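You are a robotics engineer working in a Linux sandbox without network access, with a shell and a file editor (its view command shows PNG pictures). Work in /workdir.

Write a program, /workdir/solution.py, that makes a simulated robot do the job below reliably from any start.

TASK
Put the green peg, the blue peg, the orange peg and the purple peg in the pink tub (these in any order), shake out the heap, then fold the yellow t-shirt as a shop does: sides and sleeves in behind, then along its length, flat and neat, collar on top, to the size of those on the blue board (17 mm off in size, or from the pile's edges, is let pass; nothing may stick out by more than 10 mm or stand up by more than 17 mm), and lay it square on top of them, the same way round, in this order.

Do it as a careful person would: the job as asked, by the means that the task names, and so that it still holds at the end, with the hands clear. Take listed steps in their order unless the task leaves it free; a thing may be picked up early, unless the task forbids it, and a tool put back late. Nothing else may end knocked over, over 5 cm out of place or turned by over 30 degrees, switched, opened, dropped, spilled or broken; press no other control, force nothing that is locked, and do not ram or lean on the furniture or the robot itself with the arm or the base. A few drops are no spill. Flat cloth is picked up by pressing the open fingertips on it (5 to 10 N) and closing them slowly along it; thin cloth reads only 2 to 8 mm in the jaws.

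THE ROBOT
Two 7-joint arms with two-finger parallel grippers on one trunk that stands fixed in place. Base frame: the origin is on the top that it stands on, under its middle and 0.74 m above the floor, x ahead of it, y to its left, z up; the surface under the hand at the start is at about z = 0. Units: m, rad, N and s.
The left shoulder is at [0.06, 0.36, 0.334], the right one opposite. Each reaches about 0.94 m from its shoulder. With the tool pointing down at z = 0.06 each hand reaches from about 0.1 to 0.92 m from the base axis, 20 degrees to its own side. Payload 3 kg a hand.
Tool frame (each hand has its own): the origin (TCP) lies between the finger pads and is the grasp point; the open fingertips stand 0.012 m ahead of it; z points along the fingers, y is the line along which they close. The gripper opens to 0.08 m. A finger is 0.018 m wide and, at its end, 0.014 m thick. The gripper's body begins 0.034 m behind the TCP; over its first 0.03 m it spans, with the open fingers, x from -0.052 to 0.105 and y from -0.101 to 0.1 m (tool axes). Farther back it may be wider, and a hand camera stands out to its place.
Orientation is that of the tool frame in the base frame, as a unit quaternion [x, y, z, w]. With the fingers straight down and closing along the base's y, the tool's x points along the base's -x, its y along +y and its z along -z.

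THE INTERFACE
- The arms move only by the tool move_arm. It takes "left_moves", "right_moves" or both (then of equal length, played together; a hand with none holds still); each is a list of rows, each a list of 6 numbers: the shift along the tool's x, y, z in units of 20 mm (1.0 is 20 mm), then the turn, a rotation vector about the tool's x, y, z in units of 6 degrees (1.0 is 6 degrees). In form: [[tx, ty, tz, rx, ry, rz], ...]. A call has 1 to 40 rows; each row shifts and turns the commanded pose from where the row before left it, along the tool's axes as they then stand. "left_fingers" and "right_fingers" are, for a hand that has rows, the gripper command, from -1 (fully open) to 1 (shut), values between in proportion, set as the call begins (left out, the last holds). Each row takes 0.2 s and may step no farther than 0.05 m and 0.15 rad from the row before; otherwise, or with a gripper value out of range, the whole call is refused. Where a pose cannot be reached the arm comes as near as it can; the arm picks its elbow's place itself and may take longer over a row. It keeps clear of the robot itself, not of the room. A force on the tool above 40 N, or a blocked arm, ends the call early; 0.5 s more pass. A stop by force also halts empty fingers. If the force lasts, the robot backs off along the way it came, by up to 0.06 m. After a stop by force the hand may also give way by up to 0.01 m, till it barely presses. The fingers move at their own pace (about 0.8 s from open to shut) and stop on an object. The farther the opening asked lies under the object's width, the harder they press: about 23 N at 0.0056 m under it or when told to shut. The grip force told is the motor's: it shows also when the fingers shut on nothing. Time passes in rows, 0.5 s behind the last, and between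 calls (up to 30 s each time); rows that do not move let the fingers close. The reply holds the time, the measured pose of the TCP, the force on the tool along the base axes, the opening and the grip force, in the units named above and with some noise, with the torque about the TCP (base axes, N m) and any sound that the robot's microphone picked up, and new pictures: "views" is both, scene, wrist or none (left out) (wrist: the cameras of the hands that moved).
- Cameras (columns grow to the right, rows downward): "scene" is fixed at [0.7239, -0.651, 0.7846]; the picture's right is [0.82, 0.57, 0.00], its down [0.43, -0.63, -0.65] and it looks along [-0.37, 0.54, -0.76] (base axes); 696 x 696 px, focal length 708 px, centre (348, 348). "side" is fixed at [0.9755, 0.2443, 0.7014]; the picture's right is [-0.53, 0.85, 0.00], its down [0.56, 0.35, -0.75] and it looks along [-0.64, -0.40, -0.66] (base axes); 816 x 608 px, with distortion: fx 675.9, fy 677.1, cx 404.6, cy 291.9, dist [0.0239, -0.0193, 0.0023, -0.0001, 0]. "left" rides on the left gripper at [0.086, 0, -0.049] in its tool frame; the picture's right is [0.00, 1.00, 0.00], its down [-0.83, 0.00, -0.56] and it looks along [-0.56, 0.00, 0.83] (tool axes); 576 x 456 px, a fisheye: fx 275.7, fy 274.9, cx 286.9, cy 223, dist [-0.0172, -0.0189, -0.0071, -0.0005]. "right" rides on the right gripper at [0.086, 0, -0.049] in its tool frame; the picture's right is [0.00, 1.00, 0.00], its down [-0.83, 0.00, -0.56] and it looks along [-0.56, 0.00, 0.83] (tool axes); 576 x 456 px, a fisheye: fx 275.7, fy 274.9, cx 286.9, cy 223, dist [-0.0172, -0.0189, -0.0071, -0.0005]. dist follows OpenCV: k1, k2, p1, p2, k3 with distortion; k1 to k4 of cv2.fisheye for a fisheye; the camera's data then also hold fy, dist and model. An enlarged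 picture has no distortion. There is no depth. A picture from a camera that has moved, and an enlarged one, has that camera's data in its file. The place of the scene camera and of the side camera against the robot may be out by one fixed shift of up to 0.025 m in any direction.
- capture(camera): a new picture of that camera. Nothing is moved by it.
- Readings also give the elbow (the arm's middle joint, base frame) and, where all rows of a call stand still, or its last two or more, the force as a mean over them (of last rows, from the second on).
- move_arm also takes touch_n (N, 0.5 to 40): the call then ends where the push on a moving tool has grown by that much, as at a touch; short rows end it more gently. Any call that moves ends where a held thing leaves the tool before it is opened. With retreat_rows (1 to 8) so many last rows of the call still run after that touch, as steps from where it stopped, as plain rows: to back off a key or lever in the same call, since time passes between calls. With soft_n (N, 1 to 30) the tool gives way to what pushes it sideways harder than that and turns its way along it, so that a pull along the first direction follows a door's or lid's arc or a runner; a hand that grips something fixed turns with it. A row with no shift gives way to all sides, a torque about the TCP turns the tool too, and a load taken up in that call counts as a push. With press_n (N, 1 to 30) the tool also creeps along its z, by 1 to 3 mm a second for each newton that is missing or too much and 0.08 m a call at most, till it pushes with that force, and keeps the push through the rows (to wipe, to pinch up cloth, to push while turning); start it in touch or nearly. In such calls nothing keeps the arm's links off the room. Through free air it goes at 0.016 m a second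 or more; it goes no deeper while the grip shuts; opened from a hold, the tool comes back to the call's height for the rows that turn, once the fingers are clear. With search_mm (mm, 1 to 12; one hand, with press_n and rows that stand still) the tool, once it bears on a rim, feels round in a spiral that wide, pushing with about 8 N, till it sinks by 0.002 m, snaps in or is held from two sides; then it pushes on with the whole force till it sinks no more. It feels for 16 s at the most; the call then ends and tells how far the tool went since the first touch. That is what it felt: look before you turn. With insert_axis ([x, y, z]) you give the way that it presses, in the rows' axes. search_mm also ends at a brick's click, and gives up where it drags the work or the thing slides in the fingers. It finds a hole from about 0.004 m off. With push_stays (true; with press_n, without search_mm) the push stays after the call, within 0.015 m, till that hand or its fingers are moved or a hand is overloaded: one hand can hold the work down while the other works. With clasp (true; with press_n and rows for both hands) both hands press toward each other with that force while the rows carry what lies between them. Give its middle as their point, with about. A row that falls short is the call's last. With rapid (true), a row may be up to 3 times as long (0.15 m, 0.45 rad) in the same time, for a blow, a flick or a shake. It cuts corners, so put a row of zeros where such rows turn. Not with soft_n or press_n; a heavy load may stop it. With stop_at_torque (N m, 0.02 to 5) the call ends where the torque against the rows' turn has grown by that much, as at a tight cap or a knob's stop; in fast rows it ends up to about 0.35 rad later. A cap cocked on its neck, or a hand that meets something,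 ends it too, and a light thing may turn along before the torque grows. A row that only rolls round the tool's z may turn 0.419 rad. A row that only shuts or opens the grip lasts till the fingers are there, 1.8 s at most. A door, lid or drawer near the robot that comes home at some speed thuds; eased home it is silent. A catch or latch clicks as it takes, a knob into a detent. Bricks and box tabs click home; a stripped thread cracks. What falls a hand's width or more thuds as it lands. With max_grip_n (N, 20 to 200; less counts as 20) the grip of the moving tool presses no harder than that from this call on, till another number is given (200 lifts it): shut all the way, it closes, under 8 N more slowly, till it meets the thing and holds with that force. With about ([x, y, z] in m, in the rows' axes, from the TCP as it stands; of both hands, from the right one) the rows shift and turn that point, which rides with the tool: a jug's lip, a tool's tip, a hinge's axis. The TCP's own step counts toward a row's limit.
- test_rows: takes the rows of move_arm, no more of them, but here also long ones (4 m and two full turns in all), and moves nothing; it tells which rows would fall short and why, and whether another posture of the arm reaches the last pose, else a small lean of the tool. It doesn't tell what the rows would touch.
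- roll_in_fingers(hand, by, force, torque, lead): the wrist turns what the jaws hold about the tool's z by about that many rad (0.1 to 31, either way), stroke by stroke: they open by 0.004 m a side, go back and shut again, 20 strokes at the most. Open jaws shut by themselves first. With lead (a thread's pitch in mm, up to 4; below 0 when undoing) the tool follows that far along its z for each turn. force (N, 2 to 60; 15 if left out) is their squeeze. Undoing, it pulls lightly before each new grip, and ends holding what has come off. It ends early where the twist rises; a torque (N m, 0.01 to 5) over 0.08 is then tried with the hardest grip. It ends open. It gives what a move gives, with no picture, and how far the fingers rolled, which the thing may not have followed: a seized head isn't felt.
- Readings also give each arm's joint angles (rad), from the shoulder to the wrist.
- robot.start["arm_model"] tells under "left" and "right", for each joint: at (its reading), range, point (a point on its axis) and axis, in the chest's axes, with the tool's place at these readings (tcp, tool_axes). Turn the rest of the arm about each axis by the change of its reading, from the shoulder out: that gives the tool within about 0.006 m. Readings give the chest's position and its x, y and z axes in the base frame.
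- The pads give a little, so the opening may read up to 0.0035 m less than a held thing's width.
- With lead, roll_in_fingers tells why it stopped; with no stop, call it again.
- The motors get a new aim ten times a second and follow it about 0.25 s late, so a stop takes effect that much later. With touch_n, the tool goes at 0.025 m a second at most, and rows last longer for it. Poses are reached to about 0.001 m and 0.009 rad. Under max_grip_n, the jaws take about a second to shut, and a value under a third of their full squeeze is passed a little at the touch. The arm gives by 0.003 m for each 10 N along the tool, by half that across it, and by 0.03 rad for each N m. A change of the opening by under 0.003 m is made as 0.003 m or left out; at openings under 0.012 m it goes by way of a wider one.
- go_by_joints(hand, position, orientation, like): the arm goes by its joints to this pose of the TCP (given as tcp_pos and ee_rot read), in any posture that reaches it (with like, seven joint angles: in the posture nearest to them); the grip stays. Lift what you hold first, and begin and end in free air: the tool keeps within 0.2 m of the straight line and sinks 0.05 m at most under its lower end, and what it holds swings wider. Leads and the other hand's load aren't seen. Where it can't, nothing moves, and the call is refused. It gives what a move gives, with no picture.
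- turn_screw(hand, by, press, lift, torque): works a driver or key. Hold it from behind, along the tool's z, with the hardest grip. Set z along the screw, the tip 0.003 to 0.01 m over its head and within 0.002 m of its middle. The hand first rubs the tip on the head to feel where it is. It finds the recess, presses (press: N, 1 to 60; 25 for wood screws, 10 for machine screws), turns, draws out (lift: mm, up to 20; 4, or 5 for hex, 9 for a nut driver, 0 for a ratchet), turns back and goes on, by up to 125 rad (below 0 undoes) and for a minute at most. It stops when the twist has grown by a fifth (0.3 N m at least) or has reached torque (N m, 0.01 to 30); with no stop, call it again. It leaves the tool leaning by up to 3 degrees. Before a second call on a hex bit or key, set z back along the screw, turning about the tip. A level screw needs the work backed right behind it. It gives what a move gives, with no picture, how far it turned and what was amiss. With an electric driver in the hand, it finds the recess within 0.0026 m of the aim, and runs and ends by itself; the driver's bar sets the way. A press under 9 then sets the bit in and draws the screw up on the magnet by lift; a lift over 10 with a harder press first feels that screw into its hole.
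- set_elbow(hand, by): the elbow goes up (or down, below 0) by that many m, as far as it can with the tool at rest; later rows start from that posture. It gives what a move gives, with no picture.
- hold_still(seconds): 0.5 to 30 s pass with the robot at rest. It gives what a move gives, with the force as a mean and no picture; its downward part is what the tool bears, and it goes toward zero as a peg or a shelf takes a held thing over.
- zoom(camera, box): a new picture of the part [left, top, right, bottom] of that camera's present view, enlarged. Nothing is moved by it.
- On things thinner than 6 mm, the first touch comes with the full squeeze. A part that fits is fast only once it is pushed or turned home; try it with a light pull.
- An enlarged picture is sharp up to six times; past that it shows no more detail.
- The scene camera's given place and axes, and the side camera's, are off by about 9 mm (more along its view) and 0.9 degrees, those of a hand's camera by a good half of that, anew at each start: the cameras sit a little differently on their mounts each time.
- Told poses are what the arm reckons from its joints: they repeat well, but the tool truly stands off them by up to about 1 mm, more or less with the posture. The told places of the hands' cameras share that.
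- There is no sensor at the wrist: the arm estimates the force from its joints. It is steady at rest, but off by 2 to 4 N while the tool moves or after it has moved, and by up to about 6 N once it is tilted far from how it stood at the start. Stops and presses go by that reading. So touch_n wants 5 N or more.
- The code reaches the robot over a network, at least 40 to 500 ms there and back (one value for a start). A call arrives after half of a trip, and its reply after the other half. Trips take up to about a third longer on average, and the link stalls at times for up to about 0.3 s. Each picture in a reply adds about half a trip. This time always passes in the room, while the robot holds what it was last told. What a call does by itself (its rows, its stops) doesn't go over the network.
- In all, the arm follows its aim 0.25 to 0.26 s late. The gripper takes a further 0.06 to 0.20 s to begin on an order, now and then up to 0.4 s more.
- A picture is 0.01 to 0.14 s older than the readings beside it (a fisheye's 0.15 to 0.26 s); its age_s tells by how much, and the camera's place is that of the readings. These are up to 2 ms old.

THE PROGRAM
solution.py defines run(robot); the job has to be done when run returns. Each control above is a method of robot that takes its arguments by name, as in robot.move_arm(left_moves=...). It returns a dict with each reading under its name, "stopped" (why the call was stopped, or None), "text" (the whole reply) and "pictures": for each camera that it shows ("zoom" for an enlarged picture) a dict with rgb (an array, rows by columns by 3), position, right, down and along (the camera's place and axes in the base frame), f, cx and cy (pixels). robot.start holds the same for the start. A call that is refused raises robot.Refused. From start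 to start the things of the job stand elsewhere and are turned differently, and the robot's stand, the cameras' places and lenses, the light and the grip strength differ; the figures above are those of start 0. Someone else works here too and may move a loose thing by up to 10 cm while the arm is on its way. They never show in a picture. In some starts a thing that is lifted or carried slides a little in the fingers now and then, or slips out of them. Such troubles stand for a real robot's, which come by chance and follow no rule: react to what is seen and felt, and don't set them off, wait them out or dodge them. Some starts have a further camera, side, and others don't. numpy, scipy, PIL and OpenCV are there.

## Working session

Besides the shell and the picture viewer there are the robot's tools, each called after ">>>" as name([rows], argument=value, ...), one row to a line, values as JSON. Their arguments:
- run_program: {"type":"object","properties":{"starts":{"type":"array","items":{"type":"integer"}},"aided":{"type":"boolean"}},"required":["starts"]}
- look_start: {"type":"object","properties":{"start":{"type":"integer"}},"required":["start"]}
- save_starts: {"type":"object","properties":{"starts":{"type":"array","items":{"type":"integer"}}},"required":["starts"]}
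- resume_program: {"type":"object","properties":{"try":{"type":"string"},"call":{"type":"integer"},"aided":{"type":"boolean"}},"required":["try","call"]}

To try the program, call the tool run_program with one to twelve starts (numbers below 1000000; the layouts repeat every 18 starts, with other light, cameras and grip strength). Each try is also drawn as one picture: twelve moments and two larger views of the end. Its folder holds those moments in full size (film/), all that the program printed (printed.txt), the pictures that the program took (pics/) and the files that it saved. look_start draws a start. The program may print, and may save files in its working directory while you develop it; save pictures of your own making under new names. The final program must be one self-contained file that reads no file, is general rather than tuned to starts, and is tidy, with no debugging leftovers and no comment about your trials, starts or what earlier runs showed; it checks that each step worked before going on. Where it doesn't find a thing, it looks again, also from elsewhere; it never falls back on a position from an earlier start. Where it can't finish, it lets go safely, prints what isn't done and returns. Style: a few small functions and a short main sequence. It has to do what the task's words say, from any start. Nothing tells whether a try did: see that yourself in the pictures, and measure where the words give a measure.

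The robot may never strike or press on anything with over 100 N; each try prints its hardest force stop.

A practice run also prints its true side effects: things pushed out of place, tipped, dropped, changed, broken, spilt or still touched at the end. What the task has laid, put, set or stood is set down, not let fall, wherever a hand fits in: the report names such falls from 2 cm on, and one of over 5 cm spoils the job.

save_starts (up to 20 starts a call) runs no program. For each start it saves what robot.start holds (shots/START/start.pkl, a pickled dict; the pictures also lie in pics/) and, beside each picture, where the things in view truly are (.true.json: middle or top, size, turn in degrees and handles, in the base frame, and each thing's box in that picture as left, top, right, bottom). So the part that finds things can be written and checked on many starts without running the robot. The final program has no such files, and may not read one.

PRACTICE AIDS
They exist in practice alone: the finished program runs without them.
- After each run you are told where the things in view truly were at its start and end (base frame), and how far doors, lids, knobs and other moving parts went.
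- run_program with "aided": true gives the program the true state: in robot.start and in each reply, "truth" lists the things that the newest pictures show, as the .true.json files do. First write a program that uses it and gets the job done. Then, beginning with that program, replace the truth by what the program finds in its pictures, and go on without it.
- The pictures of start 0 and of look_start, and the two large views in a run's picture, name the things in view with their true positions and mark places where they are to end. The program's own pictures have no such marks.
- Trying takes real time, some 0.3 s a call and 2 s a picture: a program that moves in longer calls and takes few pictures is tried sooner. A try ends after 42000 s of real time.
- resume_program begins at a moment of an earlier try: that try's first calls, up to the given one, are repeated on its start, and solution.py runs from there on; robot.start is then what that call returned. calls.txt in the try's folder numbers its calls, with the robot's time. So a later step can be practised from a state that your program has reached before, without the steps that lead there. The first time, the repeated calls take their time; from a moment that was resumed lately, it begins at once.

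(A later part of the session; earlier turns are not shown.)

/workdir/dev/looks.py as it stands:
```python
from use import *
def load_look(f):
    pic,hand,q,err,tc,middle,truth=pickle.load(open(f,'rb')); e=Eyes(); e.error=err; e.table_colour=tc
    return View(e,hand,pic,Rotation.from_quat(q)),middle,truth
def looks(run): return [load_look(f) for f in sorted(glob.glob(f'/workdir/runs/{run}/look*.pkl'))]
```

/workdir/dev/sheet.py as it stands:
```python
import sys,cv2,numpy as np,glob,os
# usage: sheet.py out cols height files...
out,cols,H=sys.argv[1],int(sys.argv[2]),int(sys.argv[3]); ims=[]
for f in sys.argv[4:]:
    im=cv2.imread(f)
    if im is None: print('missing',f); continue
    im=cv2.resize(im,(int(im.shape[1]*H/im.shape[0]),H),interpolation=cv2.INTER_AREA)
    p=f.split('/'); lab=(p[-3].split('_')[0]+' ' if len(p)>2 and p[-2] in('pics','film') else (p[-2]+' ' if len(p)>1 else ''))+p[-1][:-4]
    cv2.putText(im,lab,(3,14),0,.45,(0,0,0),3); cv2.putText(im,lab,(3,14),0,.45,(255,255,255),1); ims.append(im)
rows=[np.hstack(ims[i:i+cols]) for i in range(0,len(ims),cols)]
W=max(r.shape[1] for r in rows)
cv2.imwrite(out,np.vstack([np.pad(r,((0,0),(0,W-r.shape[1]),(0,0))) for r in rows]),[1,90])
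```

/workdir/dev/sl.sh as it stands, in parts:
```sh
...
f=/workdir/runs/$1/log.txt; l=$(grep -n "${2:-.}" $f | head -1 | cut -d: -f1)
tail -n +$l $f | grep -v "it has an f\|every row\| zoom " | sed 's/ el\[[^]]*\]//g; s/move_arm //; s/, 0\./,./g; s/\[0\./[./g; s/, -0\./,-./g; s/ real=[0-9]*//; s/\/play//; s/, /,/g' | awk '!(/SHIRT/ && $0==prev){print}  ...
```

```bash
cd /workdir/dev; export OMP_NUM_THREADS=1; cat t_fin.py; python3 t_fin.py 3 035_start389 035_start355 035_start358 035_start344 035_start352 035_start357 035_start359 035_start386 035_start381; ls ../runs/035_start347 ../runs/035_start347/film
```

```text
from looks import *
import re
# t_fin.py cols run...  ortho of the faults look in the frame of the pile as last measured before the stack
def final_look(run):
    txt=open(f'/workdir/runs/{run}/log.txt').read(); call=int(re.findall(r'\n(\d+) zoom (?:dev_faults/)?faults',txt)[-1]); pre=txt[:txt.rindex('faults/look_saved')]
    m=re.findall(r'PILE \[(.*?)\] \[(.*?)\] (\S+)',pre)[-1]; f=[f for f in sorted(glob.glob(f'/workdir/runs/{run}/look*.pkl')) if int(f[-7:-4])>=call][0]
    return load_look(f)[0],np.array(m[0].split(),float),float(m[2])
if __name__=='__main__':
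    ims=[]
    for run in sys.argv[2:]:
        v,c,y=final_look(run); g=grid_about(c,0.16,y,0.16/220); im=np.ascontiguousarray(ortho(v,g,0.066)[::-1,::-1]); s=220/0.16
        cv2.rectangle(im,(int(220-.0945*s),int(220-.1145*s)),(int(220+.0945*s),int(220+.1145*s)),(255,0,0),1)
        o=Outline(v,c,y,0.066); a,b=o.along-o.axes[0]@c,o.across-o.axes[1]@c
        print(run,'u %.3f %.3f'%(a.min(),a.max()),'v',[(np.array([b[abs(a-u)<0.004].min(),b[abs(a-u)<0.004].max()])*1000).round().astype(int).tolist() for u in (-0.08,-0.05,0,0.05,0.09)])
        ims.append(label(im,run[-3:]))
    save('v/a.jpg',tile(ims,int(sys.argv[1])))
035_start389 u -0.118 0.116 v [[-104, 78], [-106, 84], [-100, 88], [-88, 92], [-82, 88]]
035_start355 u -0.122 0.112 v [[-96, 84], [-94, 90], [-88, 90], [-84, 90], [-80, 88]]
035_start358 u -0.114 0.132 v [[-90, 80], [-98, 86], [-92, 86], [-82, 86], [-76, 82]]
035_start344 u -0.110 0.112 v [[-100, 96], [-100, 102], [-92, 100], [-86, 92], [-84, 84]]
035_start352 u -0.118 0.114 v [[-98, 98], [-96, 100], [-88, 94], [-82, 94], [-80, 84]]
035_start357 u -0.122 0.112 v [[-94, 86], [-92, 90], [-88, 90], [-80, 88], [-78, 82]]
035_start359 u -0.118 0.106 v [[-82, 94], [-84, 100], [-84, 92], [-84, 86], [-82, 80]]
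035_start386 u -0.116 0.112 v [[-98, 84], [-100, 86], [-94, 86], [-86, 84], [-82, 82]]
035_start381 u -0.110 0.116 v [[-92, 88], [-94, 92], [-86, 90], [-78, 88], [-72, 84]]
../runs/035_start347:
calls.txt
film
film.png
log.txt
look042.pkl
look044.pkl
look052.pkl
look065.pkl
look075.pkl
look084.pkl
look092.pkl
look094.pkl
look100.pkl
look117.pkl
look123.pkl
look130.pkl
look136.pkl
pics
printed.txt
solution.py

../runs/035_start347/film:
00_0s.png
01_28s.png
02_54s.png
03_76s.png
04_94s.png
05_124s.png
06_155s.png
07_201s.png
08_246s.png
09_279s.png
10_322s.png
11_362s.png
```

View /workdir/dev/v/a.jpg

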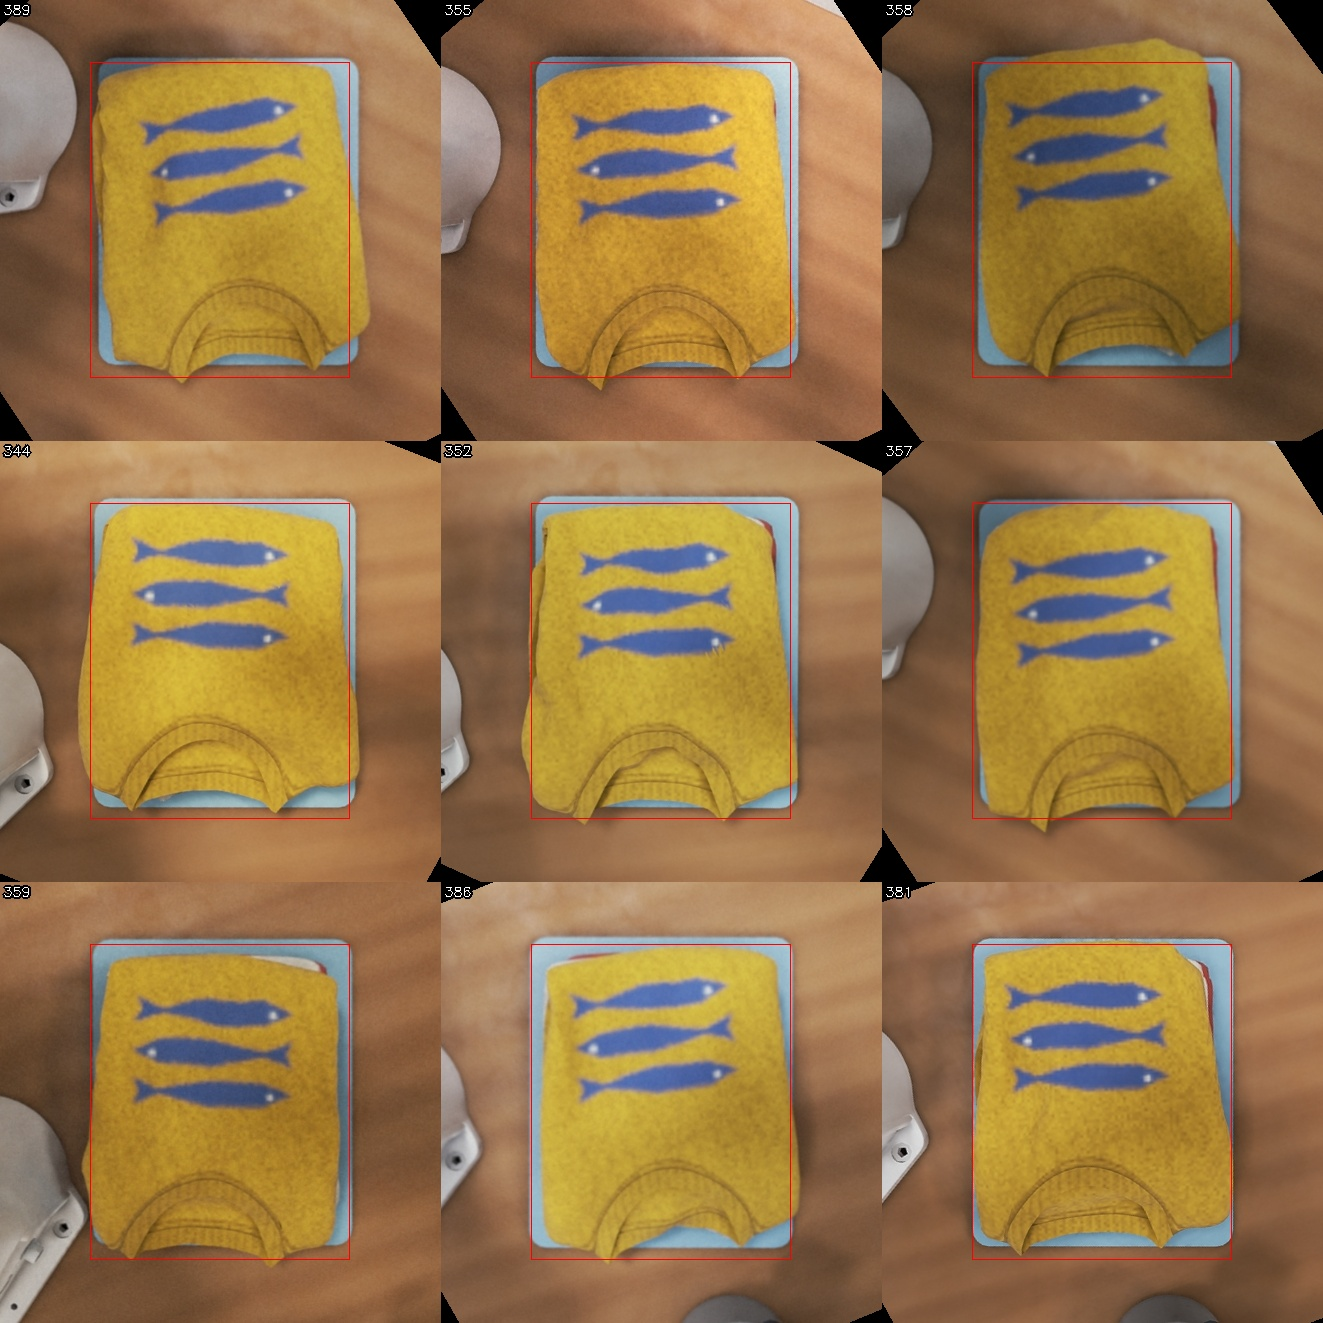

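```bash
cd /workdir/runs/035_start347; ls pics | tail -40; grep "^108 \|^109 " log.txt
```

```text
132_left.json
132_left.png
132_right.json
132_right.png
132_scene.json
132_scene.png
134_right.json
134_right.png
134_scene.json
134_scene.png
135_left.json
135_left.png
135_right.json
135_right.png
135_scene.json
135_scene.png
143_left.json
143_left.png
143_right.json
143_right.png
144_zoom.json
144_zoom.png
151_left.json
151_left.png
151_right.json
151_right.png
152_zoom.json
152_zoom.png
159_left.json
159_left.png
159_right.json
159_right.png
160_zoom.json
160_zoom.png
165_left.json
165_left.png
165_right.json
165_right.png
167_zoom.json
167_zoom.png
108 move_arm fold_shirt/stack/follow/play t=290.1 real=1633 stopped in row 27 (left hand): the arm was blocked (arm near the other arm); the commanded pose is now the measured one | l27 [0.4452, 0.5106, 0.3045] [-111, 10, -29] F[-3.1, -3.4, 0.4] g0.0053 20.8 el[-0.6, -0.2, 0.4, 2.3, -0.3, 1.4, -2.0] | r27 [0.3952, 0.4008, 0.2972] [69, -59, 1] F[5.1, 6.3, 0.8] g0.0065 25.4 el[1.0, 0.7, 0.3, 1.5, 0.8, -0.2, -0.9]
109 move_arm fold_shirt/let_go/follow/play t=297.9 real=1782  | l12 [0.3797, 0.3039, 0.0504] [-110, 10, -29] F[-3.4, -5.6, 4.3] g0.0057 21.3 el[2.2, -0.7, -2.0, 2.5, -0.9, 1.1, -0.9] | r12 [0.3325, 0.1927, 0.0728] [69, -60, 1] F[5.8, 10.1, -1.5] g0.0065 25.5 el[2.1, 0.9, -0.9, 2.2, 2.9, 0.7, -2.3]
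```

```bash
cd /workdir/dev; export OMP_NUM_THREADS=1; python3 sheet.py v/a.jpg 3 560 ../runs/035_start347/pics/135_scene.png ../runs/035_start347/pics/135_left.png ../runs/035_start347/pics/135_right.png ../runs/035_start347/pics/134_scene.png; cat fk7.py; cat t_d6.py
```

```text
s=open('/workdir/solution.py').read()+'''
_pl=Bot.play
def pl(s,paths,fingers=None,tag='',**kw):
    r=_pl(s,paths,fingers,tag,**kw); t=[t for t in r['truth'] if t['name']=='yellow t-shirt'][0]
    f=lambda *q:[[*UV(*p),0] for p in q]
    if tag=='put': t['own_corners']=[[*(UV(0.2,-0.39)-dirv(8)*0.15),0],[*(UV(0.2,-0.39)+dirv(8)*0.15),0]]
    if tag=='lay': t['own_corners']=f((0.45,-0.17),(0.45,-0.49),(0.13,-0.55),(0.13,-0.11)); t['neck']=[*UV(0,-0.33),0]
    return r
Bot.play=pl
'''
open('/tmp/sol_fk.py','w').write(s)
f=open('/workdir/dev/fake.py').read().replace('/workdir/solution.py','/tmp/sol_fk.py').replace("M['run'](Robot())","r=Robot(); [t for t in r.start['truth'] if t['name']=='yellow t-shirt'][0]['own_corners']=[[0.358, -0.211, 0.008], [0.564, 0.03, 0.002]]; M['run'](r)")
exec(f)
from t_d5 import *
for n in [int(a) for a in sys.argv[1:] if a.isdigit()]:
    strip,pile,tab=case(n); P=[]
    for p in stack_plans(tab,strip,pile):
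        P.append(p)
        if p.lack<0.008: break
    L,R=p.ways['left'],p.ways['right']; ap=lambda i,j:arms_apart({'left':L[i][None],'right':R[j][None]})[0]
    print(n,'#%d'%len(P),'apart L1/R0 %.3f L4/R3 %.3f L4/R4 %.3f'%(ap(1,0),ap(4,3),ap(4,4)),'leans',L[1:7,4].round(),R[:6,4].round(),'minapart %.3f'%arms_apart(interpolate(p.ways)).min()); show(p,strip,pile,tab)
```

View /workdir/dev/v/a.jpg

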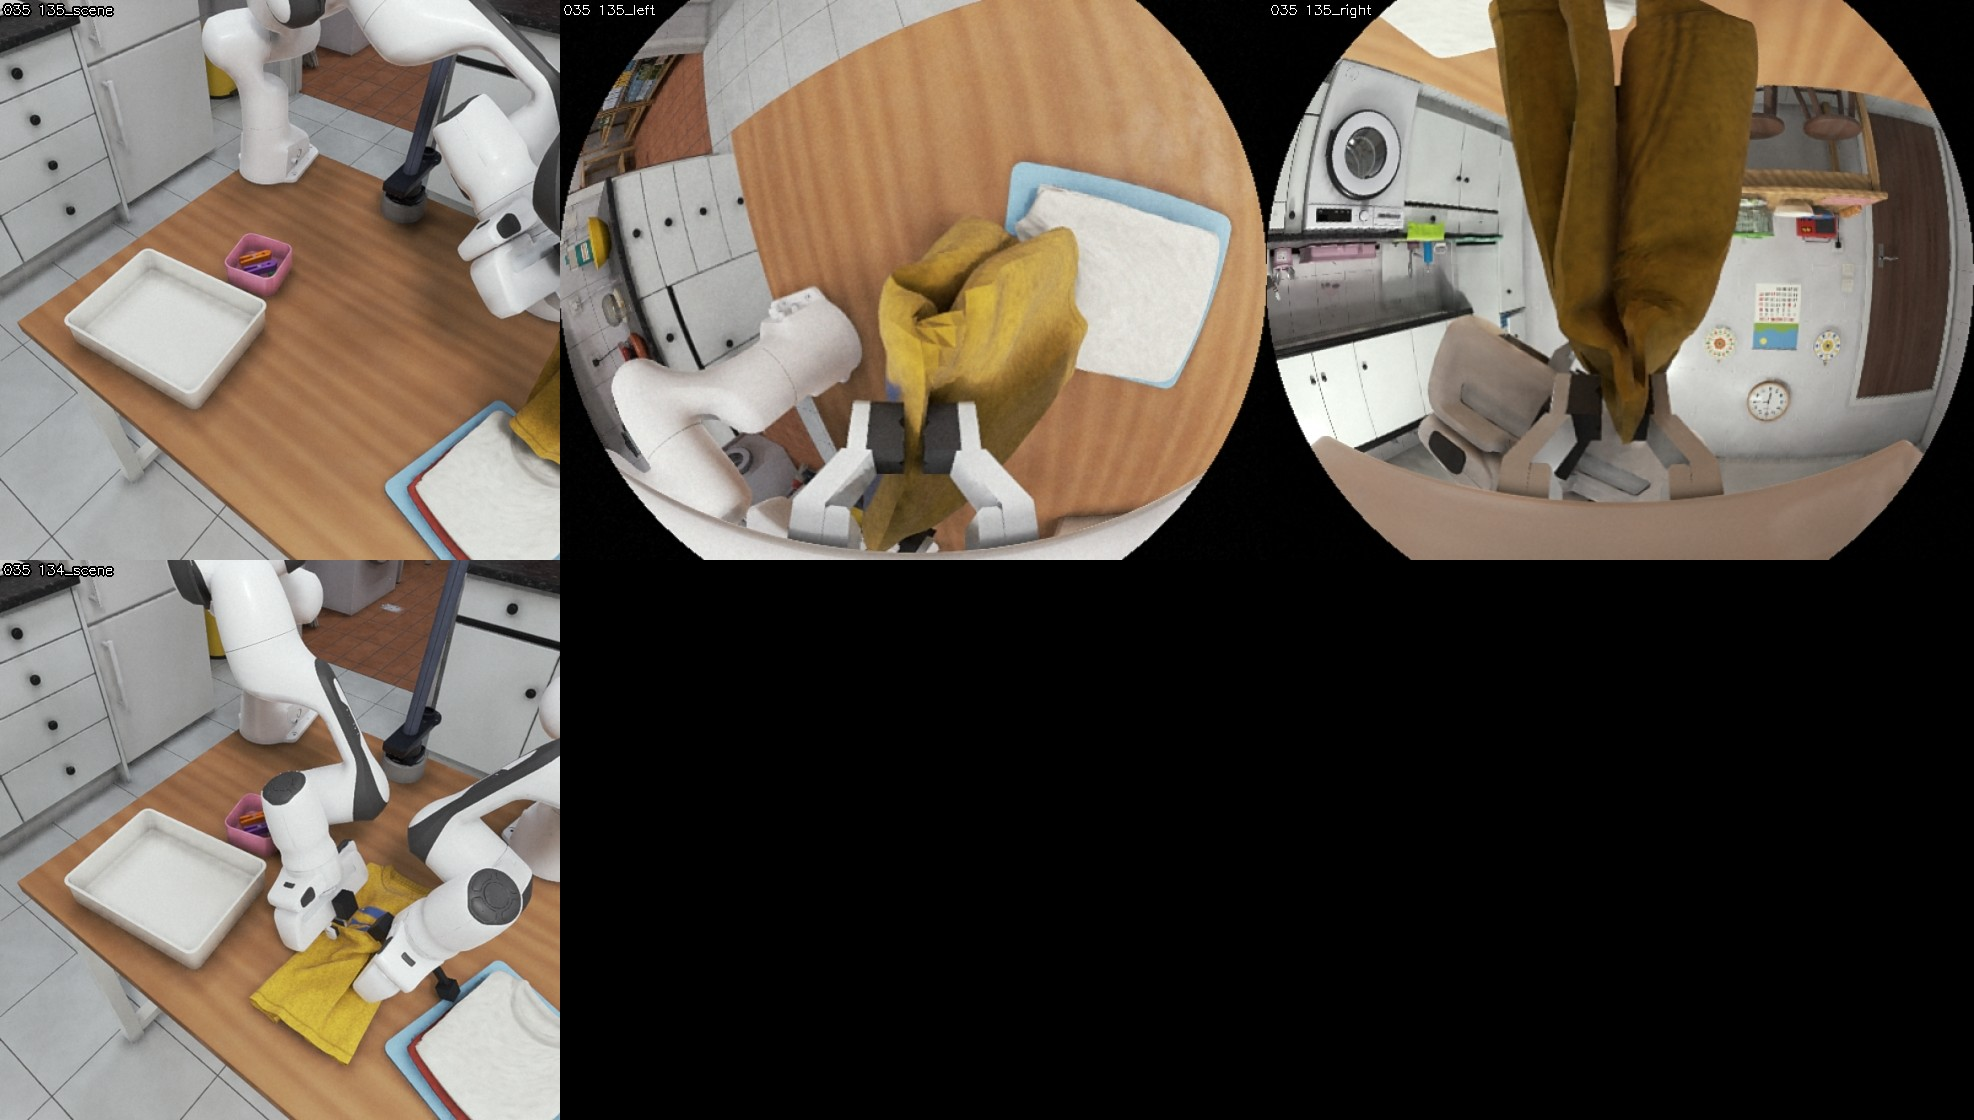

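```bash
cd /workdir/runs; for d in 035_start* 033_start3* 031_start311 028_start293; do echo "== $d L$(( ${d##*start} % 18 ))"; awk '/NEXT stack/{f=1} f' $d/log.txt | grep -A1 "stack/follow/play\|stack/lay_down/follow" | grep -v "^--\|nip/\|SHIRT\|go/travel" | tail -n +2 | head -5 | sed 's/ real=[0-9]*//; s/move_arm //; s/fold_shirt\///; s/\/follow\/play//; s/, /,/g; s/0\.\([0-9]\)/.\1/g' | cut -c1-290; done 2>/dev/null | head -120
```

```text
== 035_start343 L1
106 stack t=307.9  | l25 [.1303,.1627,.3042] [-35,12,-24] F[1.9,.2,-.5] g.0055 19.2 el[-1.4,1.7,2.2,3.0,-.6,1.5,1.1] | r25 [.214,.1009,.3009] [147,-61,0] F[.5,1.4,-1.5] g.0064 25.2 el[-.4,-.2,1.3,2.4,1.2,1.4,-2.3]
       ['left hand out of reach,approached as far as the arm can: row 25 (row 25: joint 2,4 at its end (1 is at the shoulder); short by .013 m and .0 rad)']
== 035_start344 L2
107 stack t=342.4  | l29 [.1311,.2073,.3041] [-68,15,-24] F[2.7,-6.8,-3.2] g.0062 9.6 el[.3,-1.1,.4,2.9,.5,1.8,-.7] | r29 [.1809,.103,.2998] [121,-60,0] F[-1.7,3.1,-3.8] g.007 13.3 el[.4,-.4,.7,2.6,1.6,1.0,-2.2]
108 stack/lay_down t=346.6  | l14 [.2763,.2918,.082] [-53,16,-30] F[-1.0,-2.7,-.4] g.0062 9.5 el[-.3,-.0,.5,2.9,.3,.8,-.9] | r14 [.3308,.1946,.0807] [117,-49,22] F[-.3,-1.4,-.6] g.007 12.7 el[.5,.8,.5,1.9,.8,.9,-2.0]
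109 stack/lay_down t=35.1  | l10 [.3119,.3109,.1723] [-53,15,-30] F[-.1,-2.8,-4.1] g.0202 .2 el[-.3,-.3,.4,2.8,.3,1.2,-1.0] | r10 [.3636,.2166,.1705] [118,-48,21] F[2.1,.0,-2.0] g.0199 .2 el[.5,.7,.5,1.8,.7,1.0,-1.8]
== 035_start347 L5
108 stack t=29.1 stopped in row 27 (left hand): the arm was blocked (arm near the other arm); the commanded pose is now the measured one | l27 [.4452,.5106,.3045] [-111,10,-29] F[-3.1,-3.4,.4] g.0053 2.8 el[-.6,-.2,.4,2.3,-.3,1.4,-2.0] | r27 [.3952,.4008,.2972] [69,-59,1] F[5.1,6.3,.8] g.0
       ['stops so far: 1','stopped in row 27 (left hand): the arm was blocked (arm near the other arm); the commanded pose is now the measured one']
== 035_start352 L10
102 stack t=327.9  | l27 [.1356,.1864,.3037] [-57,10,-34] F[2.2,-1.5,-.9] g.0054 24.9 el[.1,-1.2,.4,2.9,.7,1.9,-.7] | r27 [.1966,.0826,.3028] [122,-60,1] F[-.2,1.4,.6] g.0059 25.7 el[.3,-.4,.7,2.6,1.6,1.1,-2.2]
103 stack/lay_down t=333.1  | l14 [.2821,.2773,.0831] [-54,16,-29] F[.1,-.5,.2] g.0054 24.8 el[-.4,-.0,.6,2.9,.3,.8,-.9] | r14 [.3376,.1838,.0813] [122,-51,21] F[-2.1,-.1,1.6] g.0057 25.3 el[.5,.8,.5,1.9,.8,.9,-2.0]
104 stack/lay_down t=336.7  | l10 [.3152,.2982,.1722] [-54,15,-30] F[1.5,.6,-1.7] g.0205 .1 el[-.4,-.3,.5,2.8,.3,1.2,-1.0] | r10 [.3712,.2033,.1706] [122,-50,21] F[-.6,.5,.3] g.0197 .1 el[.4,.7,.5,1.7,.7,1.1,-1.9]
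== 035_start355 L13
104 stack t=305.4  | l25 [.1455,.1589,.3045] [-24,10,30] F[3.1,-.7,-.3] g.0055 2.4 el[.4,-1.1,.9,2.7,.3,1.7,.3] | r25 [.2545,.1194,.3002] [156,-60,0] F[-5.6,1.6,-2.5] g.007 2.7 el[.3,.2,.6,2.1,.9,1.4,-2.3]
105 stack/lay_down t=311.2  | l24 [.226,.3283,.0818] [-15,27,-33] F[-3.1,-2.7,1.4] g.0051 18.5 el[-.9,-.1,.8,3.0,.6,.9,-.7] | r24 [.3234,.2797,.0813] [139,-59,18] F[-.9,4.1,.2] g.0068 19.5 el[.6,1.1,.5,1.3,.6,1.2,-2.0]
106 stack/lay_down t=314.2  | l10 [.2432,.366,.1721] [-18,17,-29] F[-3.1,-1.1,1.0] g.0201 .0 el[-.8,-.7,.6,3.0,.6,1.3,-1.0] | r10 [.3389,.318,.1698] [147,-46,17] F[-.5,2.2,-1.9] g.0198 .0 el[.8,1.1,.4,1.0,.4,1.5,-1.8]
== 035_start356 L14
104 stack t=346.4  | l27 [.0907,.1569,.3038] [-51,11,-24] F[-1.4,-1.8,.7] g.0056 16.3 el[-1.2,1.7,2.2,3.0,-.5,1.5,1.0] | r27 [.1448,.0725,.2998] [129,-60,-1] F[3.4,3.2,-.8] g.0064 17.1 el[.1,-.6,.9,2.7,1.7,1.4,-2.2]
       ['left hand out of reach,approached as far as the arm can: row 27 (row 27: joint 2,4 at its end (1 is at the shoulder); short by .012 m and .0 rad)']
== 035_start357 L15
104 stack t=306.9  | l25 [.16,.1589,.304] [-24,10,-25] F[-.1,2.0,-.2] g.0051 28.9 el[.3,-1.2,.3,3.0,.7,1.6,-.0] | r25 [.2591,.1009,.3012] [156,-60,0] F[.0,.1,-.8] g.0061 25.8 el[-.4,.3,1.4,2.2,.7,1.2,-2.2]
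105 stack/lay_down t=31.8  | l15 [.2338,.3099,.0827] [-21,21,-32] F[-1.6,1.7,-.3] g.0051 28.7 el[-.6,-.1,.6,3.0,.7,.9,-.8] | r15 [.327,.264,.0811] [144,-61,17] F[.7,-1.5,.2] g.0061 25.7 el[.4,1.2,.7,1.3,.4,1.2,-2.0]
106 stack/lay_down t=313.8  | l10 [.2506,.3466,.1714] [-20,17,-28] F[-1.6,1.0,.4] g.0201 .0 el[-.6,-.6,.5,3.0,.6,1.3,-.9] | r10 [.3432,.3006,.1704] [149,-50,18] F[2.4,-1.3,.2] g.0201 .0 el[.6,1.2,.7,1.0,.2,1.5,-1.7]
== 035_start358 L16
101 stack t=283.8  | l25 [.1567,.1682,.3034] [-28,10,-21] F[3.4,-2.5,-.5] g.0053 22.8 el[.1,-1.3,.5,3.0,.8,1.8,-.2] | r25 [.2489,.1058,.2992] [152,-60,-6] F[-3.5,.0,-1.0] g.0065 23.2 el[.3,.0,.5,2.3,1.1,1.3,-2.3]
102 stack/lay_down t=287.5  | l15 [.2398,.3133,.0829] [-28,18,-29] F[.9,-.2,.4] g.0053 22.5 el[-.7,-.2,.9,3.0,.7,.9,-.9] | r15 [.3297,.2614,.0819] [146,-62,10] F[-2.3,-.7,2.6] g.0065 22.5 el[.7,1.0,.3,1.4,.8,1.3,-2.2]
103 stack/lay_down t=29.2  | l10 [.2578,.3502,.1711] [-25,13,-25] F[.3,.2,.4] g.0202 .0 el[-.7,-.7,.7,3.0,.6,1.3,-1.0] | r10 [.3451,.2977,.169] [151,-54,17] F[-2.6,-1.8,1.5] g.0204 .1 el[.8,1.1,.3,.9,.6,1.6,-1.9]
== 035_start359 L17
106 stack t=325.9  | l29 [.1046,.222,.305] [-93,8,-41] F[1.0,-2.8,-.6] g.0049 2.8 el[.3,-1.0,.4,2.9,.5,2.0,-1.1] | r29 [.1322,.1063,.3011] [109,-60,0] F[-.2,2.7,1.4] g.0065 14.4 el[.4,-.6,.9,2.7,2.0,.9,-2.1]
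107 stack/lay_down t=33.7  | l14 [.2672,.2715,.0815] [-67,16,-29] F[.2,-.3,-.3] g.0048 21.2 el[-.3,-.0,.6,2.9,.2,.8,-1.0] | r14 [.2994,.1657,.0809] [105,-49,21] F[-.4,-.2,2.2] g.0065 14.4 el[.3,.7,.7,2.1,1.1,.6,-2.1]
108 stack/lay_down t=334.6  | l10 [.3062,.2859,.1717] [-66,16,-29] F[-.3,1.4,-.2] g.0197 .0 el[-.3,-.3,.6,2.8,.2,1.2,-1.0] | r10 [.3355,.1809,.1703] [105,-48,21] F[-.6,1.1,1.4] g.0204 .1 el[.3,.5,.7,2.1,.9,.8,-1.9]
== 035_start381 L3
106 stack t=332.9  | l29 [.0672,.166,.3042] [-67,10,-28] F[-.1,-3.9,1.3] g.0066 22.8 el[.8,-1.2,.2,3.0,.6,1.7,-.3] | r29 [.1054,.0572,.301] [113,-60,2] F[1.2,1.3,1.4] g.0063 22.4 el[.4,-.9,.9,2.9,2.0,1.2,-2.0]
107 stack/lay_down t=336.9  | l14 [.224,.2306,.0819] [-64,16,-30] F[-2.0,-.3,1.5] g.0063 22.9 el[-.0,-.1,.6,3.0,.4,.8,-.9] | r14 [.2649,.1306,.0806] [112,-55,21] F[-1.0,.4,1.0] g.0063 22.0 el[-1.3,-.8,2.1,2.2,1.8,1.6,-2.4]
108 stack/lay_down t=34.2  | l10 [.2606,.2473,.1728] [-64,15,-29] F[-1.2,-1.1,.5] g.0205 .2 el[-.0,-.4,.5,2.9,.4,1.2,-1.0] | r10 [.3,.1477,.1718] [112,-55,19] F[1.2,.6,-.4] g.0205 .0 el[-1.2,-.7,2.0,2.2,1.7,1.6,-2.2]
== 035_start386 L8
105 stack t=301.4  | l29 [.0715,.1653,.303] [-68,10,-30] F[1.6,-5.1,.0] g.0057 19.8 el[.6,-1.2,.4,3.0,.7,1.8,-.5] | r29 [.1069,.0543,.3021] [112,-61,2] F[-2.1,3.3,-.6] g.0072 22.9 el[.5,-.8,.8,2.9,1.9,1.1,-2.0]
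106 stack/lay_down t=305.1  | l14 [.2323,.2242,.0822] [-61,17,-29] F[-1.1,-2.5,.2] g.0056 19.9 el[.1,-.0,.5,2.9,.4,.8,-.9] | r14 [.2681,.123,.0808] [106,-52,19] F[-.2,-1.5,1.0] g.0069 29.7 el[.1,.6,.8,2.3,1.2,.5,-2.3]
107 stack/lay_down t=307.9  | l10 [.2677,.2394,.1717] [-60,17,-30] F[-1.3,-1.4,-.2] g.0196 .0 el[-.0,-.3,.4,2.8,.4,1.2,-.9] | r10 [.3051,.1401,.17] [105,-52,19] F[-.7,-.9,-.4] g.0199 .1 el[.1,.4,.9,2.3,1.1,.7,-2.0]
== 035_start389 L11
108 stack t=369.6  | l26 [.1226,.1276,.3036] [-24,10,30] F[6.3,.9,-1.3] g.0055 21.2 el[.5,-.9,.9,2.7,.3,1.6,.4] | r26 [.2329,.0902,.2957] [155,-74,1] F[-3.1,.9,-.1] g.0061 24.4 el[.3,.2,.6,2.2,1.1,1.5,-2.4]
109 stack/lay_down t=375.7  | l21 [.203,.2983,.083] [-2,47,-41] F[1.4,-1.5,-1.6] g.0049 18.8 el[-.9,.1,.7,3.0,.5,1.0,-.4] | r21 [.3047,.2504,.0785] [133,-62,1] F[-3.0,-.4,2.7] g.0061 23.6 el[.6,.8,.5,1.8,1.2,.8,-2.4]
110 stack/lay_down t=38.6  | l16 [.2197,.3362,.1708] [-22,23,-31] F[-.1,.1,-3.2] g.02 .1 el[-.7,-.7,.7,3.0,.6,1.4,-.9] | r16 [.3201,.2862,.1675] [149,-68,23] F[-.8,-.4,-.2] g.02 .0 el[.7,1.2,.4,1.0,.6,1.7,-2.0]
== 033_start324 L0
103 stack t=296.6  | l27 [.1633,.2457,.3035] [-66,12,-33] F[-1.2,-1.8,.3] g.0045 26.3 el[.2,-1.0,.2,2.9,.4,1.8,-.9] | r27 [.2394,.137,.3009] [130,-60,0] F[4.1,-1.8,.3] g.0053 26.5 el[.7,-.1,.3,2.4,1.3,1.0,-2.2]
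104 stack/lay_down t=30.3  | l14 [.2986,.3525,.0833] [-44,19,-28] F[-.9,-.8,1.9] g.0045 25.9 el[-.6,.0,.6,2.8,.1,.9,-.8] | r14 [.3743,.253,.0807] [127,-45,23] F[2.2,-2.6,.6] g.0052 26.0 el[.8,.9,.1,1.4,.8,1.3,-1.9]
105 stack/lay_down t=303.4  | l10 [.328,.3781,.1719] [-44,19,-29] F[-1.2,.8,.2] g.0195 .0 el[-.6,-.2,.5,2.7,.2,1.2,-.9] | r10 [.4033,.2796,.1707] [128,-45,23] F[2.0,-3.2,.7] g.0202 .0 el[.8,.9,.1,1.1,.8,1.4,-1.8]
== 033_start325 L1
105 stack t=326.7  | l25 [.1068,.1588,.3032] [-32,10,28] F[3.2,.2,1.7] g.0053 3.5 el[.9,-.9,.6,2.8,.1,1.6,.5] | r25 [.2235,.0958,.3] [147,-60,0] F[-5.7,-.6,-1.0] g.0046 28.7 el[.0,-.1,.9,2.4,1.1,1.3,-2.3]
106 stack/lay_down t=333.1  | l22 [.2119,.3187,.0839] [-26,31,-32] F[.8,-.8,1.5] g.005 28.8 el[1.3,-.7,-1.7,3.0,-.6,1.0,.1] | r22 [.3162,.2492,.0819] [134,-57,16] F[-3.8,-2.9,-.3] g.0043 28.3 el[.5,1.0,.6,1.6,.7,1.0,-2.0]
107 stack/lay_down t=336.7  | l10 [.2338,.3526,.1712] [-26,19,-29] F[1.7,.6,-2.3] g.0199 .0 el[.7,-.9,-1.1,3.0,-.5,1.3,-.1] | r10 [.3361,.2799,.1695] [145,-46,26] F[-1.1,-2.0,-1.5] g.0204 .1 el[.7,1.1,.5,1.0,.3,1.6,-1.7]
== 033_start327 L3
107 stack t=304.2  | l35 [.0673,.1691,.3032] [-66,10,-29] F[1.6,-1.7,-1.6] g.006 21.1 el[.7,-1.2,.3,3.0,.7,1.7,-.4] | r35 [.1153,.042,.2997] [112,-74,2] F[-2.0,2.0,-2.8] g.0053 21.4 el[-1.2,.7,2.4,2.9,2.0,.4,-2.7]
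108 stack/lay_down t=308.6  | l14 [.2283,.235,.083] [-64,24,-27] F[.6,2.0,-1.2] g.006 2.9 el[.1,-.0,.4,2.9,.3,.9,-.7] | r14 [.276,.1152,.0788] [113,-58,23] F[-1.2,2.2,-.2] g.0053 2.8 el[-1.4,-.8,2.2,2.2,1.7,1.6,-2.4]
109 stack/lay_down t=312.2  | l10 [.2649,.2517,.1712] [-64,24,-27] F[.5,1.2,-1.5] g.0199 .0 el[.1,-.3,.3,2.8,.2,1.2,-.8] | r10 [.3115,.1333,.167] [113,-61,24] F[.0,.6,-.8] g.0202 .1 el[-1.4,-.7,2.1,2.1,1.6,1.7,-2.3]
== 033_start328 L4
108 stack t=326.5  | l27 [.0532,.1437,.3035] [-65,8,14] F[3.6,-4.6,-1.4] g.005 14.1 el[1.0,-1.2,.7,2.9,.4,1.5,.0] | r27 [.126,.0215,.3035] [116,-60,0] F[-.9,5.1,-2.6] g.0058 22.2 el[.7,-.8,.5,3.0,1.7,1.0,-2.0]
109 stack/lay_down t=331.4  | l16 [.2268,.223,.083] [-61,25,-27] F[-.5,-3.1,2.4] g.0043 24.0 el[.0,-.0,.6,2.9,.3,.9,-.7] | r16 [.2817,.1043,.0798] [115,-59,21] F[-.6,3.8,-.9] g.0058 22.0 el[.4,.6,.4,2.2,1.2,.9,-2.4]
110 stack/lay_down t=334.4  | l10 [.2623,.2426,.1722] [-61,21,-26] F[-1.0,-1.0,-.5] g.0194 .1 el[-.0,-.4,.5,2.8,.3,1.2,-.8] | r10 [.3173,.1216,.1705] [116,-54,22] F[1.3,3.8,-1.9] g.0198 .1 el[.4,.4,.4,2.2,1.0,1.1,-2.1]
== 033_start330 L6
106 stack t=304.5  | l25 [.1645,.2276,.3051] [-56,14,-26] F[1.9,-5.0,-2.5] g.0046 19.7 el[.3,-1.1,.2,2.9,.4,1.7,-.6] | r25 [.2524,.1147,.3023] [133,-60,0] F[-1.7,2.2,-1.3] g.0055 21.4 el[.4,-.1,.5,2.4,1.3,1.1,-2.2]
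107 stack/lay_down t=308.2  | l14 [.2921,.3406,.0818] [-43,22,-28] F[-.7,-1.8,-.9] g.0046 2.2 el[-.6,.0,.6,2.8,.1,.9,-.8] | r14 [.3831,.2388,.0813] [132,-45,24] F[-.9,-1.4,.7] g.0052 21.5 el[.7,1.0,.3,1.3,.5,1.3,-1.9]
108 stack/lay_down t=311.1  | l10 [.321,.3674,.1725] [-43,21,-28] F[-1.5,-1.8,-.1] g.0197 .0 el[-.6,-.2,.5,2.7,.2,1.2,-.9] | r10 [.4095,.2646,.1697] [132,-44,24] F[-1.1,-3.0,.0] g.0203 .0 el[.7,1.0,.3,1.1,.5,1.5,-1.7]
== 033_start331 L7
107 stack t=301.0  | l25 [.168,.2258,.3043] [-54,11,-31] F[-.1,-4.2,-1.3] g.0062 26.1 el[.3,-1.0,.1,2.9,.4,1.7,-.6] | r25 [.2385,.1162,.3007] [129,-60,0] F[-.7,4.1,-.7] g.0053 24.8 el[.4,-.1,.6,2.4,1.4,1.1,-2.2]
108 stack/lay_down t=304.7  | l14 [.3069,.3297,.083] [-45,19,-29] F[-1.2,-1.3,-.1] g.0062 26.4 el[-.4,.0,.4,2.8,.2,.9,-.8] | r14 [.3784,.2298,.0792] [126,-45,23] F[.5,2.3,1.5] g.0053 24.5 el[.6,.9,.3,1.5,.6,1.1,-1.9]
109 stack/lay_down t=307.6  | l10 [.3377,.3536,.1721] [-45,18,-29] F[-1.2,-.2,-.6] g.0201 .0 el[-.4,-.2,.4,2.7,.2,1.2,-.9] | r10 [.4097,.2554,.1705] [126,-45,23] F[.7,.4,.0] g.0205 .0 el[.6,.9,.3,1.3,.6,1.3,-1.7]
== 033_start332 L8
107 stack t=30.8  | l27 [.0505,.1676,.3053] [-68,10,23] F[2.9,-2.9,-1.8] g.0059 19.0 el[1.1,-1.2,.7,2.9,.3,1.6,.0] | r27 [.1132,.0385,.3004] [112,-60,0] F[.8,-.2,1.9] g.0052 24.8 el[.6,-.8,.7,2.9,1.9,1.0,-2.0]
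108 stack/lay_down t=304.7  | l16 [.2297,.2328,.0826] [-66,23,-28] F[-2.4,-.7,.2] g.0059 17.7 el[.0,-.0,.5,2.9,.2,.9,-.7] | r16 [.2768,.1056,.0813] [111,-56,24] F[-.1,-2.7,2.5] g.0048 25.0 el[.3,.6,.6,2.3,1.1,.8,-2.3]
109 stack/lay_down t=307.5  | l10 [.2655,.2494,.1724] [-65,21,-27] F[-.6,-.4,-2.5] g.02 .1 el[.0,-.3,.4,2.8,.3,1.2,-.8] | r10 [.3123,.1218,.1706] [112,-49,23] F[-.6,-1.5,.4] g.02 .2 el[.3,.4,.6,2.2,.9,.9,-2.0]
== 033_start333 L9
106 stack t=295.5  | l27 [.1622,.258,.3049] [-67,9,-39] F[3.4,-3.1,-2.3] g.0058 21.6 el[.3,-1.0,-.0,2.9,.3,1.8,-.8] | r27 [.245,.1569,.3028] [134,-60,0] F[-3.2,2.0,-4.0] g.0048 23.8 el[-.5,.2,1.5,2.3,1.1,.9,-2.1]
107 stack/lay_down t=299.2  | l14 [.2905,.3713,.0824] [-41,18,-28] F[1.4,-1.8,-2.6] g.0055 2.9 el[-.8,-.0,.6,2.9,.2,.9,-.9] | r14 [.3698,.2811,.0802] [130,-47,23] F[-1.2,.5,-3.0] g.0048 24.0 el[.5,1.1,.6,1.2,.3,1.2,-1.7]
108 stack/lay_down t=301.9  | l10 [.3209,.3993,.1723] [-41,18,-28] F[.9,.6,-1.5] g.0204 .1 el[-.8,-.3,.6,2.7,.2,1.2,-1.0] | r10 [.3967,.3099,.1704] [130,-45,21] F[-.3,.7,-3.4] g.0197 .0 el[.6,1.1,.6,1.0,.3,1.4,-1.6]
== 033_start335 L11
107 stack t=308.7  | l26 [.1243,.1274,.3048] [-23,10,32] F[3.2,4.2,-4.2] g.0053 23.2 el[.8,-.7,.6,2.7,.1,1.6,.7] | r26 [.2504,.0829,.2988] [155,-74,1] F[-.6,-2.7,-.1] g.0044 28.1 el[.5,.2,.3,2.2,1.1,1.6,-2.4]
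108 stack/lay_down t=314.3  | l23 [.2054,.3001,.0832] [-6,41,-31] F[.2,.6,-.4] g.005 22.2 el[-.7,-.0,.7,3.0,.6,1.0,-.4] | r23 [.3223,.2449,.0791] [122,-53,42] F[-1.8,-.7,1.6] g.0044 27.5 el[.8,1.1,.2,1.2,.8,1.5,-1.9]
109 stack/lay_down t=318.3  | l15 [.2212,.3368,.172] [-24,26,-28] F[-1.7,2.2,-2.2] g.0202 .0 el[-.7,-.6,.7,3.0,.5,1.4,-.8] | r15 [.3368,.2816,.168] [155,-66,16] F[-1.0,-2.8,-.4] g.0204 .0 el[.8,1.1,.3,.9,.8,1.7,-2.1]
== 033_start336 L12
106 stack t=301.9  | l27 [.1248,.1913,.3041] [-53,12,-26] F[4.5,-4.5,1.8] g.0055 23.4 el[.4,-1.2,.3,3.0,.6,1.8,-.4] | r27 [.2003,.0776,.3005] [129,-60,0] F[2.2,-.8,-1.3] g.0068 28.7 el[.3,-.3,.7,2.6,1.5,1.2,-2.2]
107 stack/lay_down t=305.5  | l14 [.2644,.2928,.0817] [-46,20,-29] F[1.7,-2.3,3.4] g.0055 23.2 el[-.3,-.0,.5,2.9,.3,.9,-.8] | r14 [.3389,.1894,.081] [126,-45,23] F[1.7,-1.6,.2] g.0065 28.0 el[.5,.8,.4,1.8,.6,1.0,-1.9]
108 stack/lay_down t=308.3  | l10 [.2951,.3181,.1718] [-46,19,-29] F[1.4,.7,-.5] g.0203 .0 el[-.3,-.3,.4,2.8,.3,1.2,-.9] | r10 [.3701,.2153,.1699] [126,-45,23] F[2.6,-1.2,.3] g.0195 .0 el[.5,.7,.4,1.6,.6,1.2,-1.8]
== 033_start338 L14
103 stack t=302.1  | l28 [.0612,.1579,.3037] [-53,6,20] F[4.8,-2.4,-1.3] g.0068 25.0 el[1.0,-1.2,.7,2.9,.3,1.6,.2] | r28 [.1549,.0577,.2989] [129,-74,0] F[-2.0,2.5,-.3] g.006 24.3 el[.0,-.5,.9,2.8,1.8,1.5,-2.4]
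104 stack/lay_down t=306.9  | l16 [.2124,.2742,.0833] [-47,25,-29] F[-.3,-1.7,.9] g.0064 23.7 el[-.5,-.1,.9,3.0,.5,.9,-.8] | r16 [.2909,.1683,.0777] [127,-58,21] F[.6,-.2,.1] g.006 23.1 el[.4,.8,.6,1.9,.8,1.0,-2.2]
105 stack/lay_down t=309.8  | l10 [.2437,.299,.1724] [-49,25,-26] F[1.2,.1,.0] g.0196 .1 el[-.5,-.5,.8,2.9,.4,1.3,-.9] | r10 [.3224,.1964,.1671] [128,-61,25] F[1.5,.0,.1] g.02 .1 el[.3,.7,.6,1.8,.7,1.2,-2.0]
== 033_start341 L17
123 stack t=358.4  | l29 [.1047,.2235,.3049] [-94,9,-39] F[2.6,-3.6,1.6] g.0062 28.3 el[.4,-1.0,.3,2.9,.4,1.9,-1.1] | r29 [.1371,.0949,.2992] [109,-60,0] F[-1.4,1.0,-1.0] g.0059 22.7 el[.5,-.6,.8,2.8,2.0,.9,-2.1]
124 stack/lay_down t=362.2  | l14 [.2705,.2748,.0826] [-67,19,-28] F[.4,-.6,.9] g.006 27.4 el[-.3,-.0,.7,2.9,.1,.9,-.9] | r14 [.3068,.1548,.0814] [106,-45,23] F[-1.4,.0,.2] g.0057 22.5 el[.3,.6,.6,2.1,.9,.6,-2.0]
125 stack/lay_down t=365.1  | l10 [.3079,.2884,.1728] [-66,19,-28] F[1.5,-.6,.2] g.0201 .1 el[-.4,-.3,.6,2.8,.2,1.2,-1.0] | r10 [.3442,.1687,.1697] [107,-45,23] F[-1.1,-.3,-1.4] g.0197 .0 el[.3,.5,.6,2.0,.8,.8,-1.8]
== 031_start311 L5
114 stack t=317.2  | l17 [.4473,.5324,.3049] [-112,10,-30] F[-2.5,-3.1,1.3] g.0059 15.0 el[-1.9,.6,1.9,2.2,-.8,1.7,-1.6] | r17 [.3842,.4012,.3008] [69,-60,0] F[1.4,-.9,-1.7] g.0059 21.4 el[.9,.9,.7,1.1,1.8,-.4,-2.3]
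115 stack/lay_down t=32.9  | l9 [.6029,.4642,.0822] [-109,21,-28] F[-2.0,-1.0,1.4] g.0059 15.4 el[-.9,.9,1.0,1.8,-1.2,1.5,-1.2] | r9 [.5493,.3406,.0806] [67,-47,23] F[-.4,-3.4,-1.0] g.0059 2.9 el[.9,1.2,-.0,1.0,1.3,.6,-1.4]
116 stack/lay_down t=324.6  | l10 [.642,.4486,.1713] [-109,20,-30] F[-1.7,1.0,-.1] g.0199 .1 el[-.8,.9,1.1,1.7,-1.1,1.7,-1.3] | r10 [.5882,.3266,.1699] [70,-48,28] F[-1.4,-1.3,-.7] g.0199 .0 el[.8,1.1,-.0,.9,1.1,.9,-1.3]
== 028_start293 L5
109 stack t=341.2  | l17 [.4405,.5295,.3049] [-108,10,-30] F[-2.1,-.9,-.4] g.0072 13.6 el[-1.9,.7,1.9,2.2,-.8,1.8,-1.5] | r17 [.3861,.4005,.2993] [72,-60,0] F[-.2,-.1,-2.7] g.0074 7.5 el[1.2,.7,.1,1.4,1.4,-.1,-1.4]
110 stack/lay_down t=344.8  | l9 [.6003,.469,.0814] [-105,21,-29] F[-1.2,-.4,.2] g.0072 13.5 el[-.9,1.0,1.0,1.8,-1.2,1.6,-1.1] | r9 [.5569,.3478,.0815] [69,-45,22] F[.3,-1.7,-1.1] g.0073 7.0 el[.9,1.2,-.1,.9,1.2,.7,-1.3]
111 stack/lay_down t=348.2  | l10 [.6397,.4565,.1721] [-105,20,-26] F[-1.5,1.4,-.9] g.0202 .1 el[-.9,.9,1.1,1.7,-1.1,1.7,-1.2] | r10 [.5945,.3355,.1693] [69,-49,23] F[.6,-1.8,-1.2] g.0203 .2 el[.9,1.1,-.1,.9,1.2,.8,-1.3]
```

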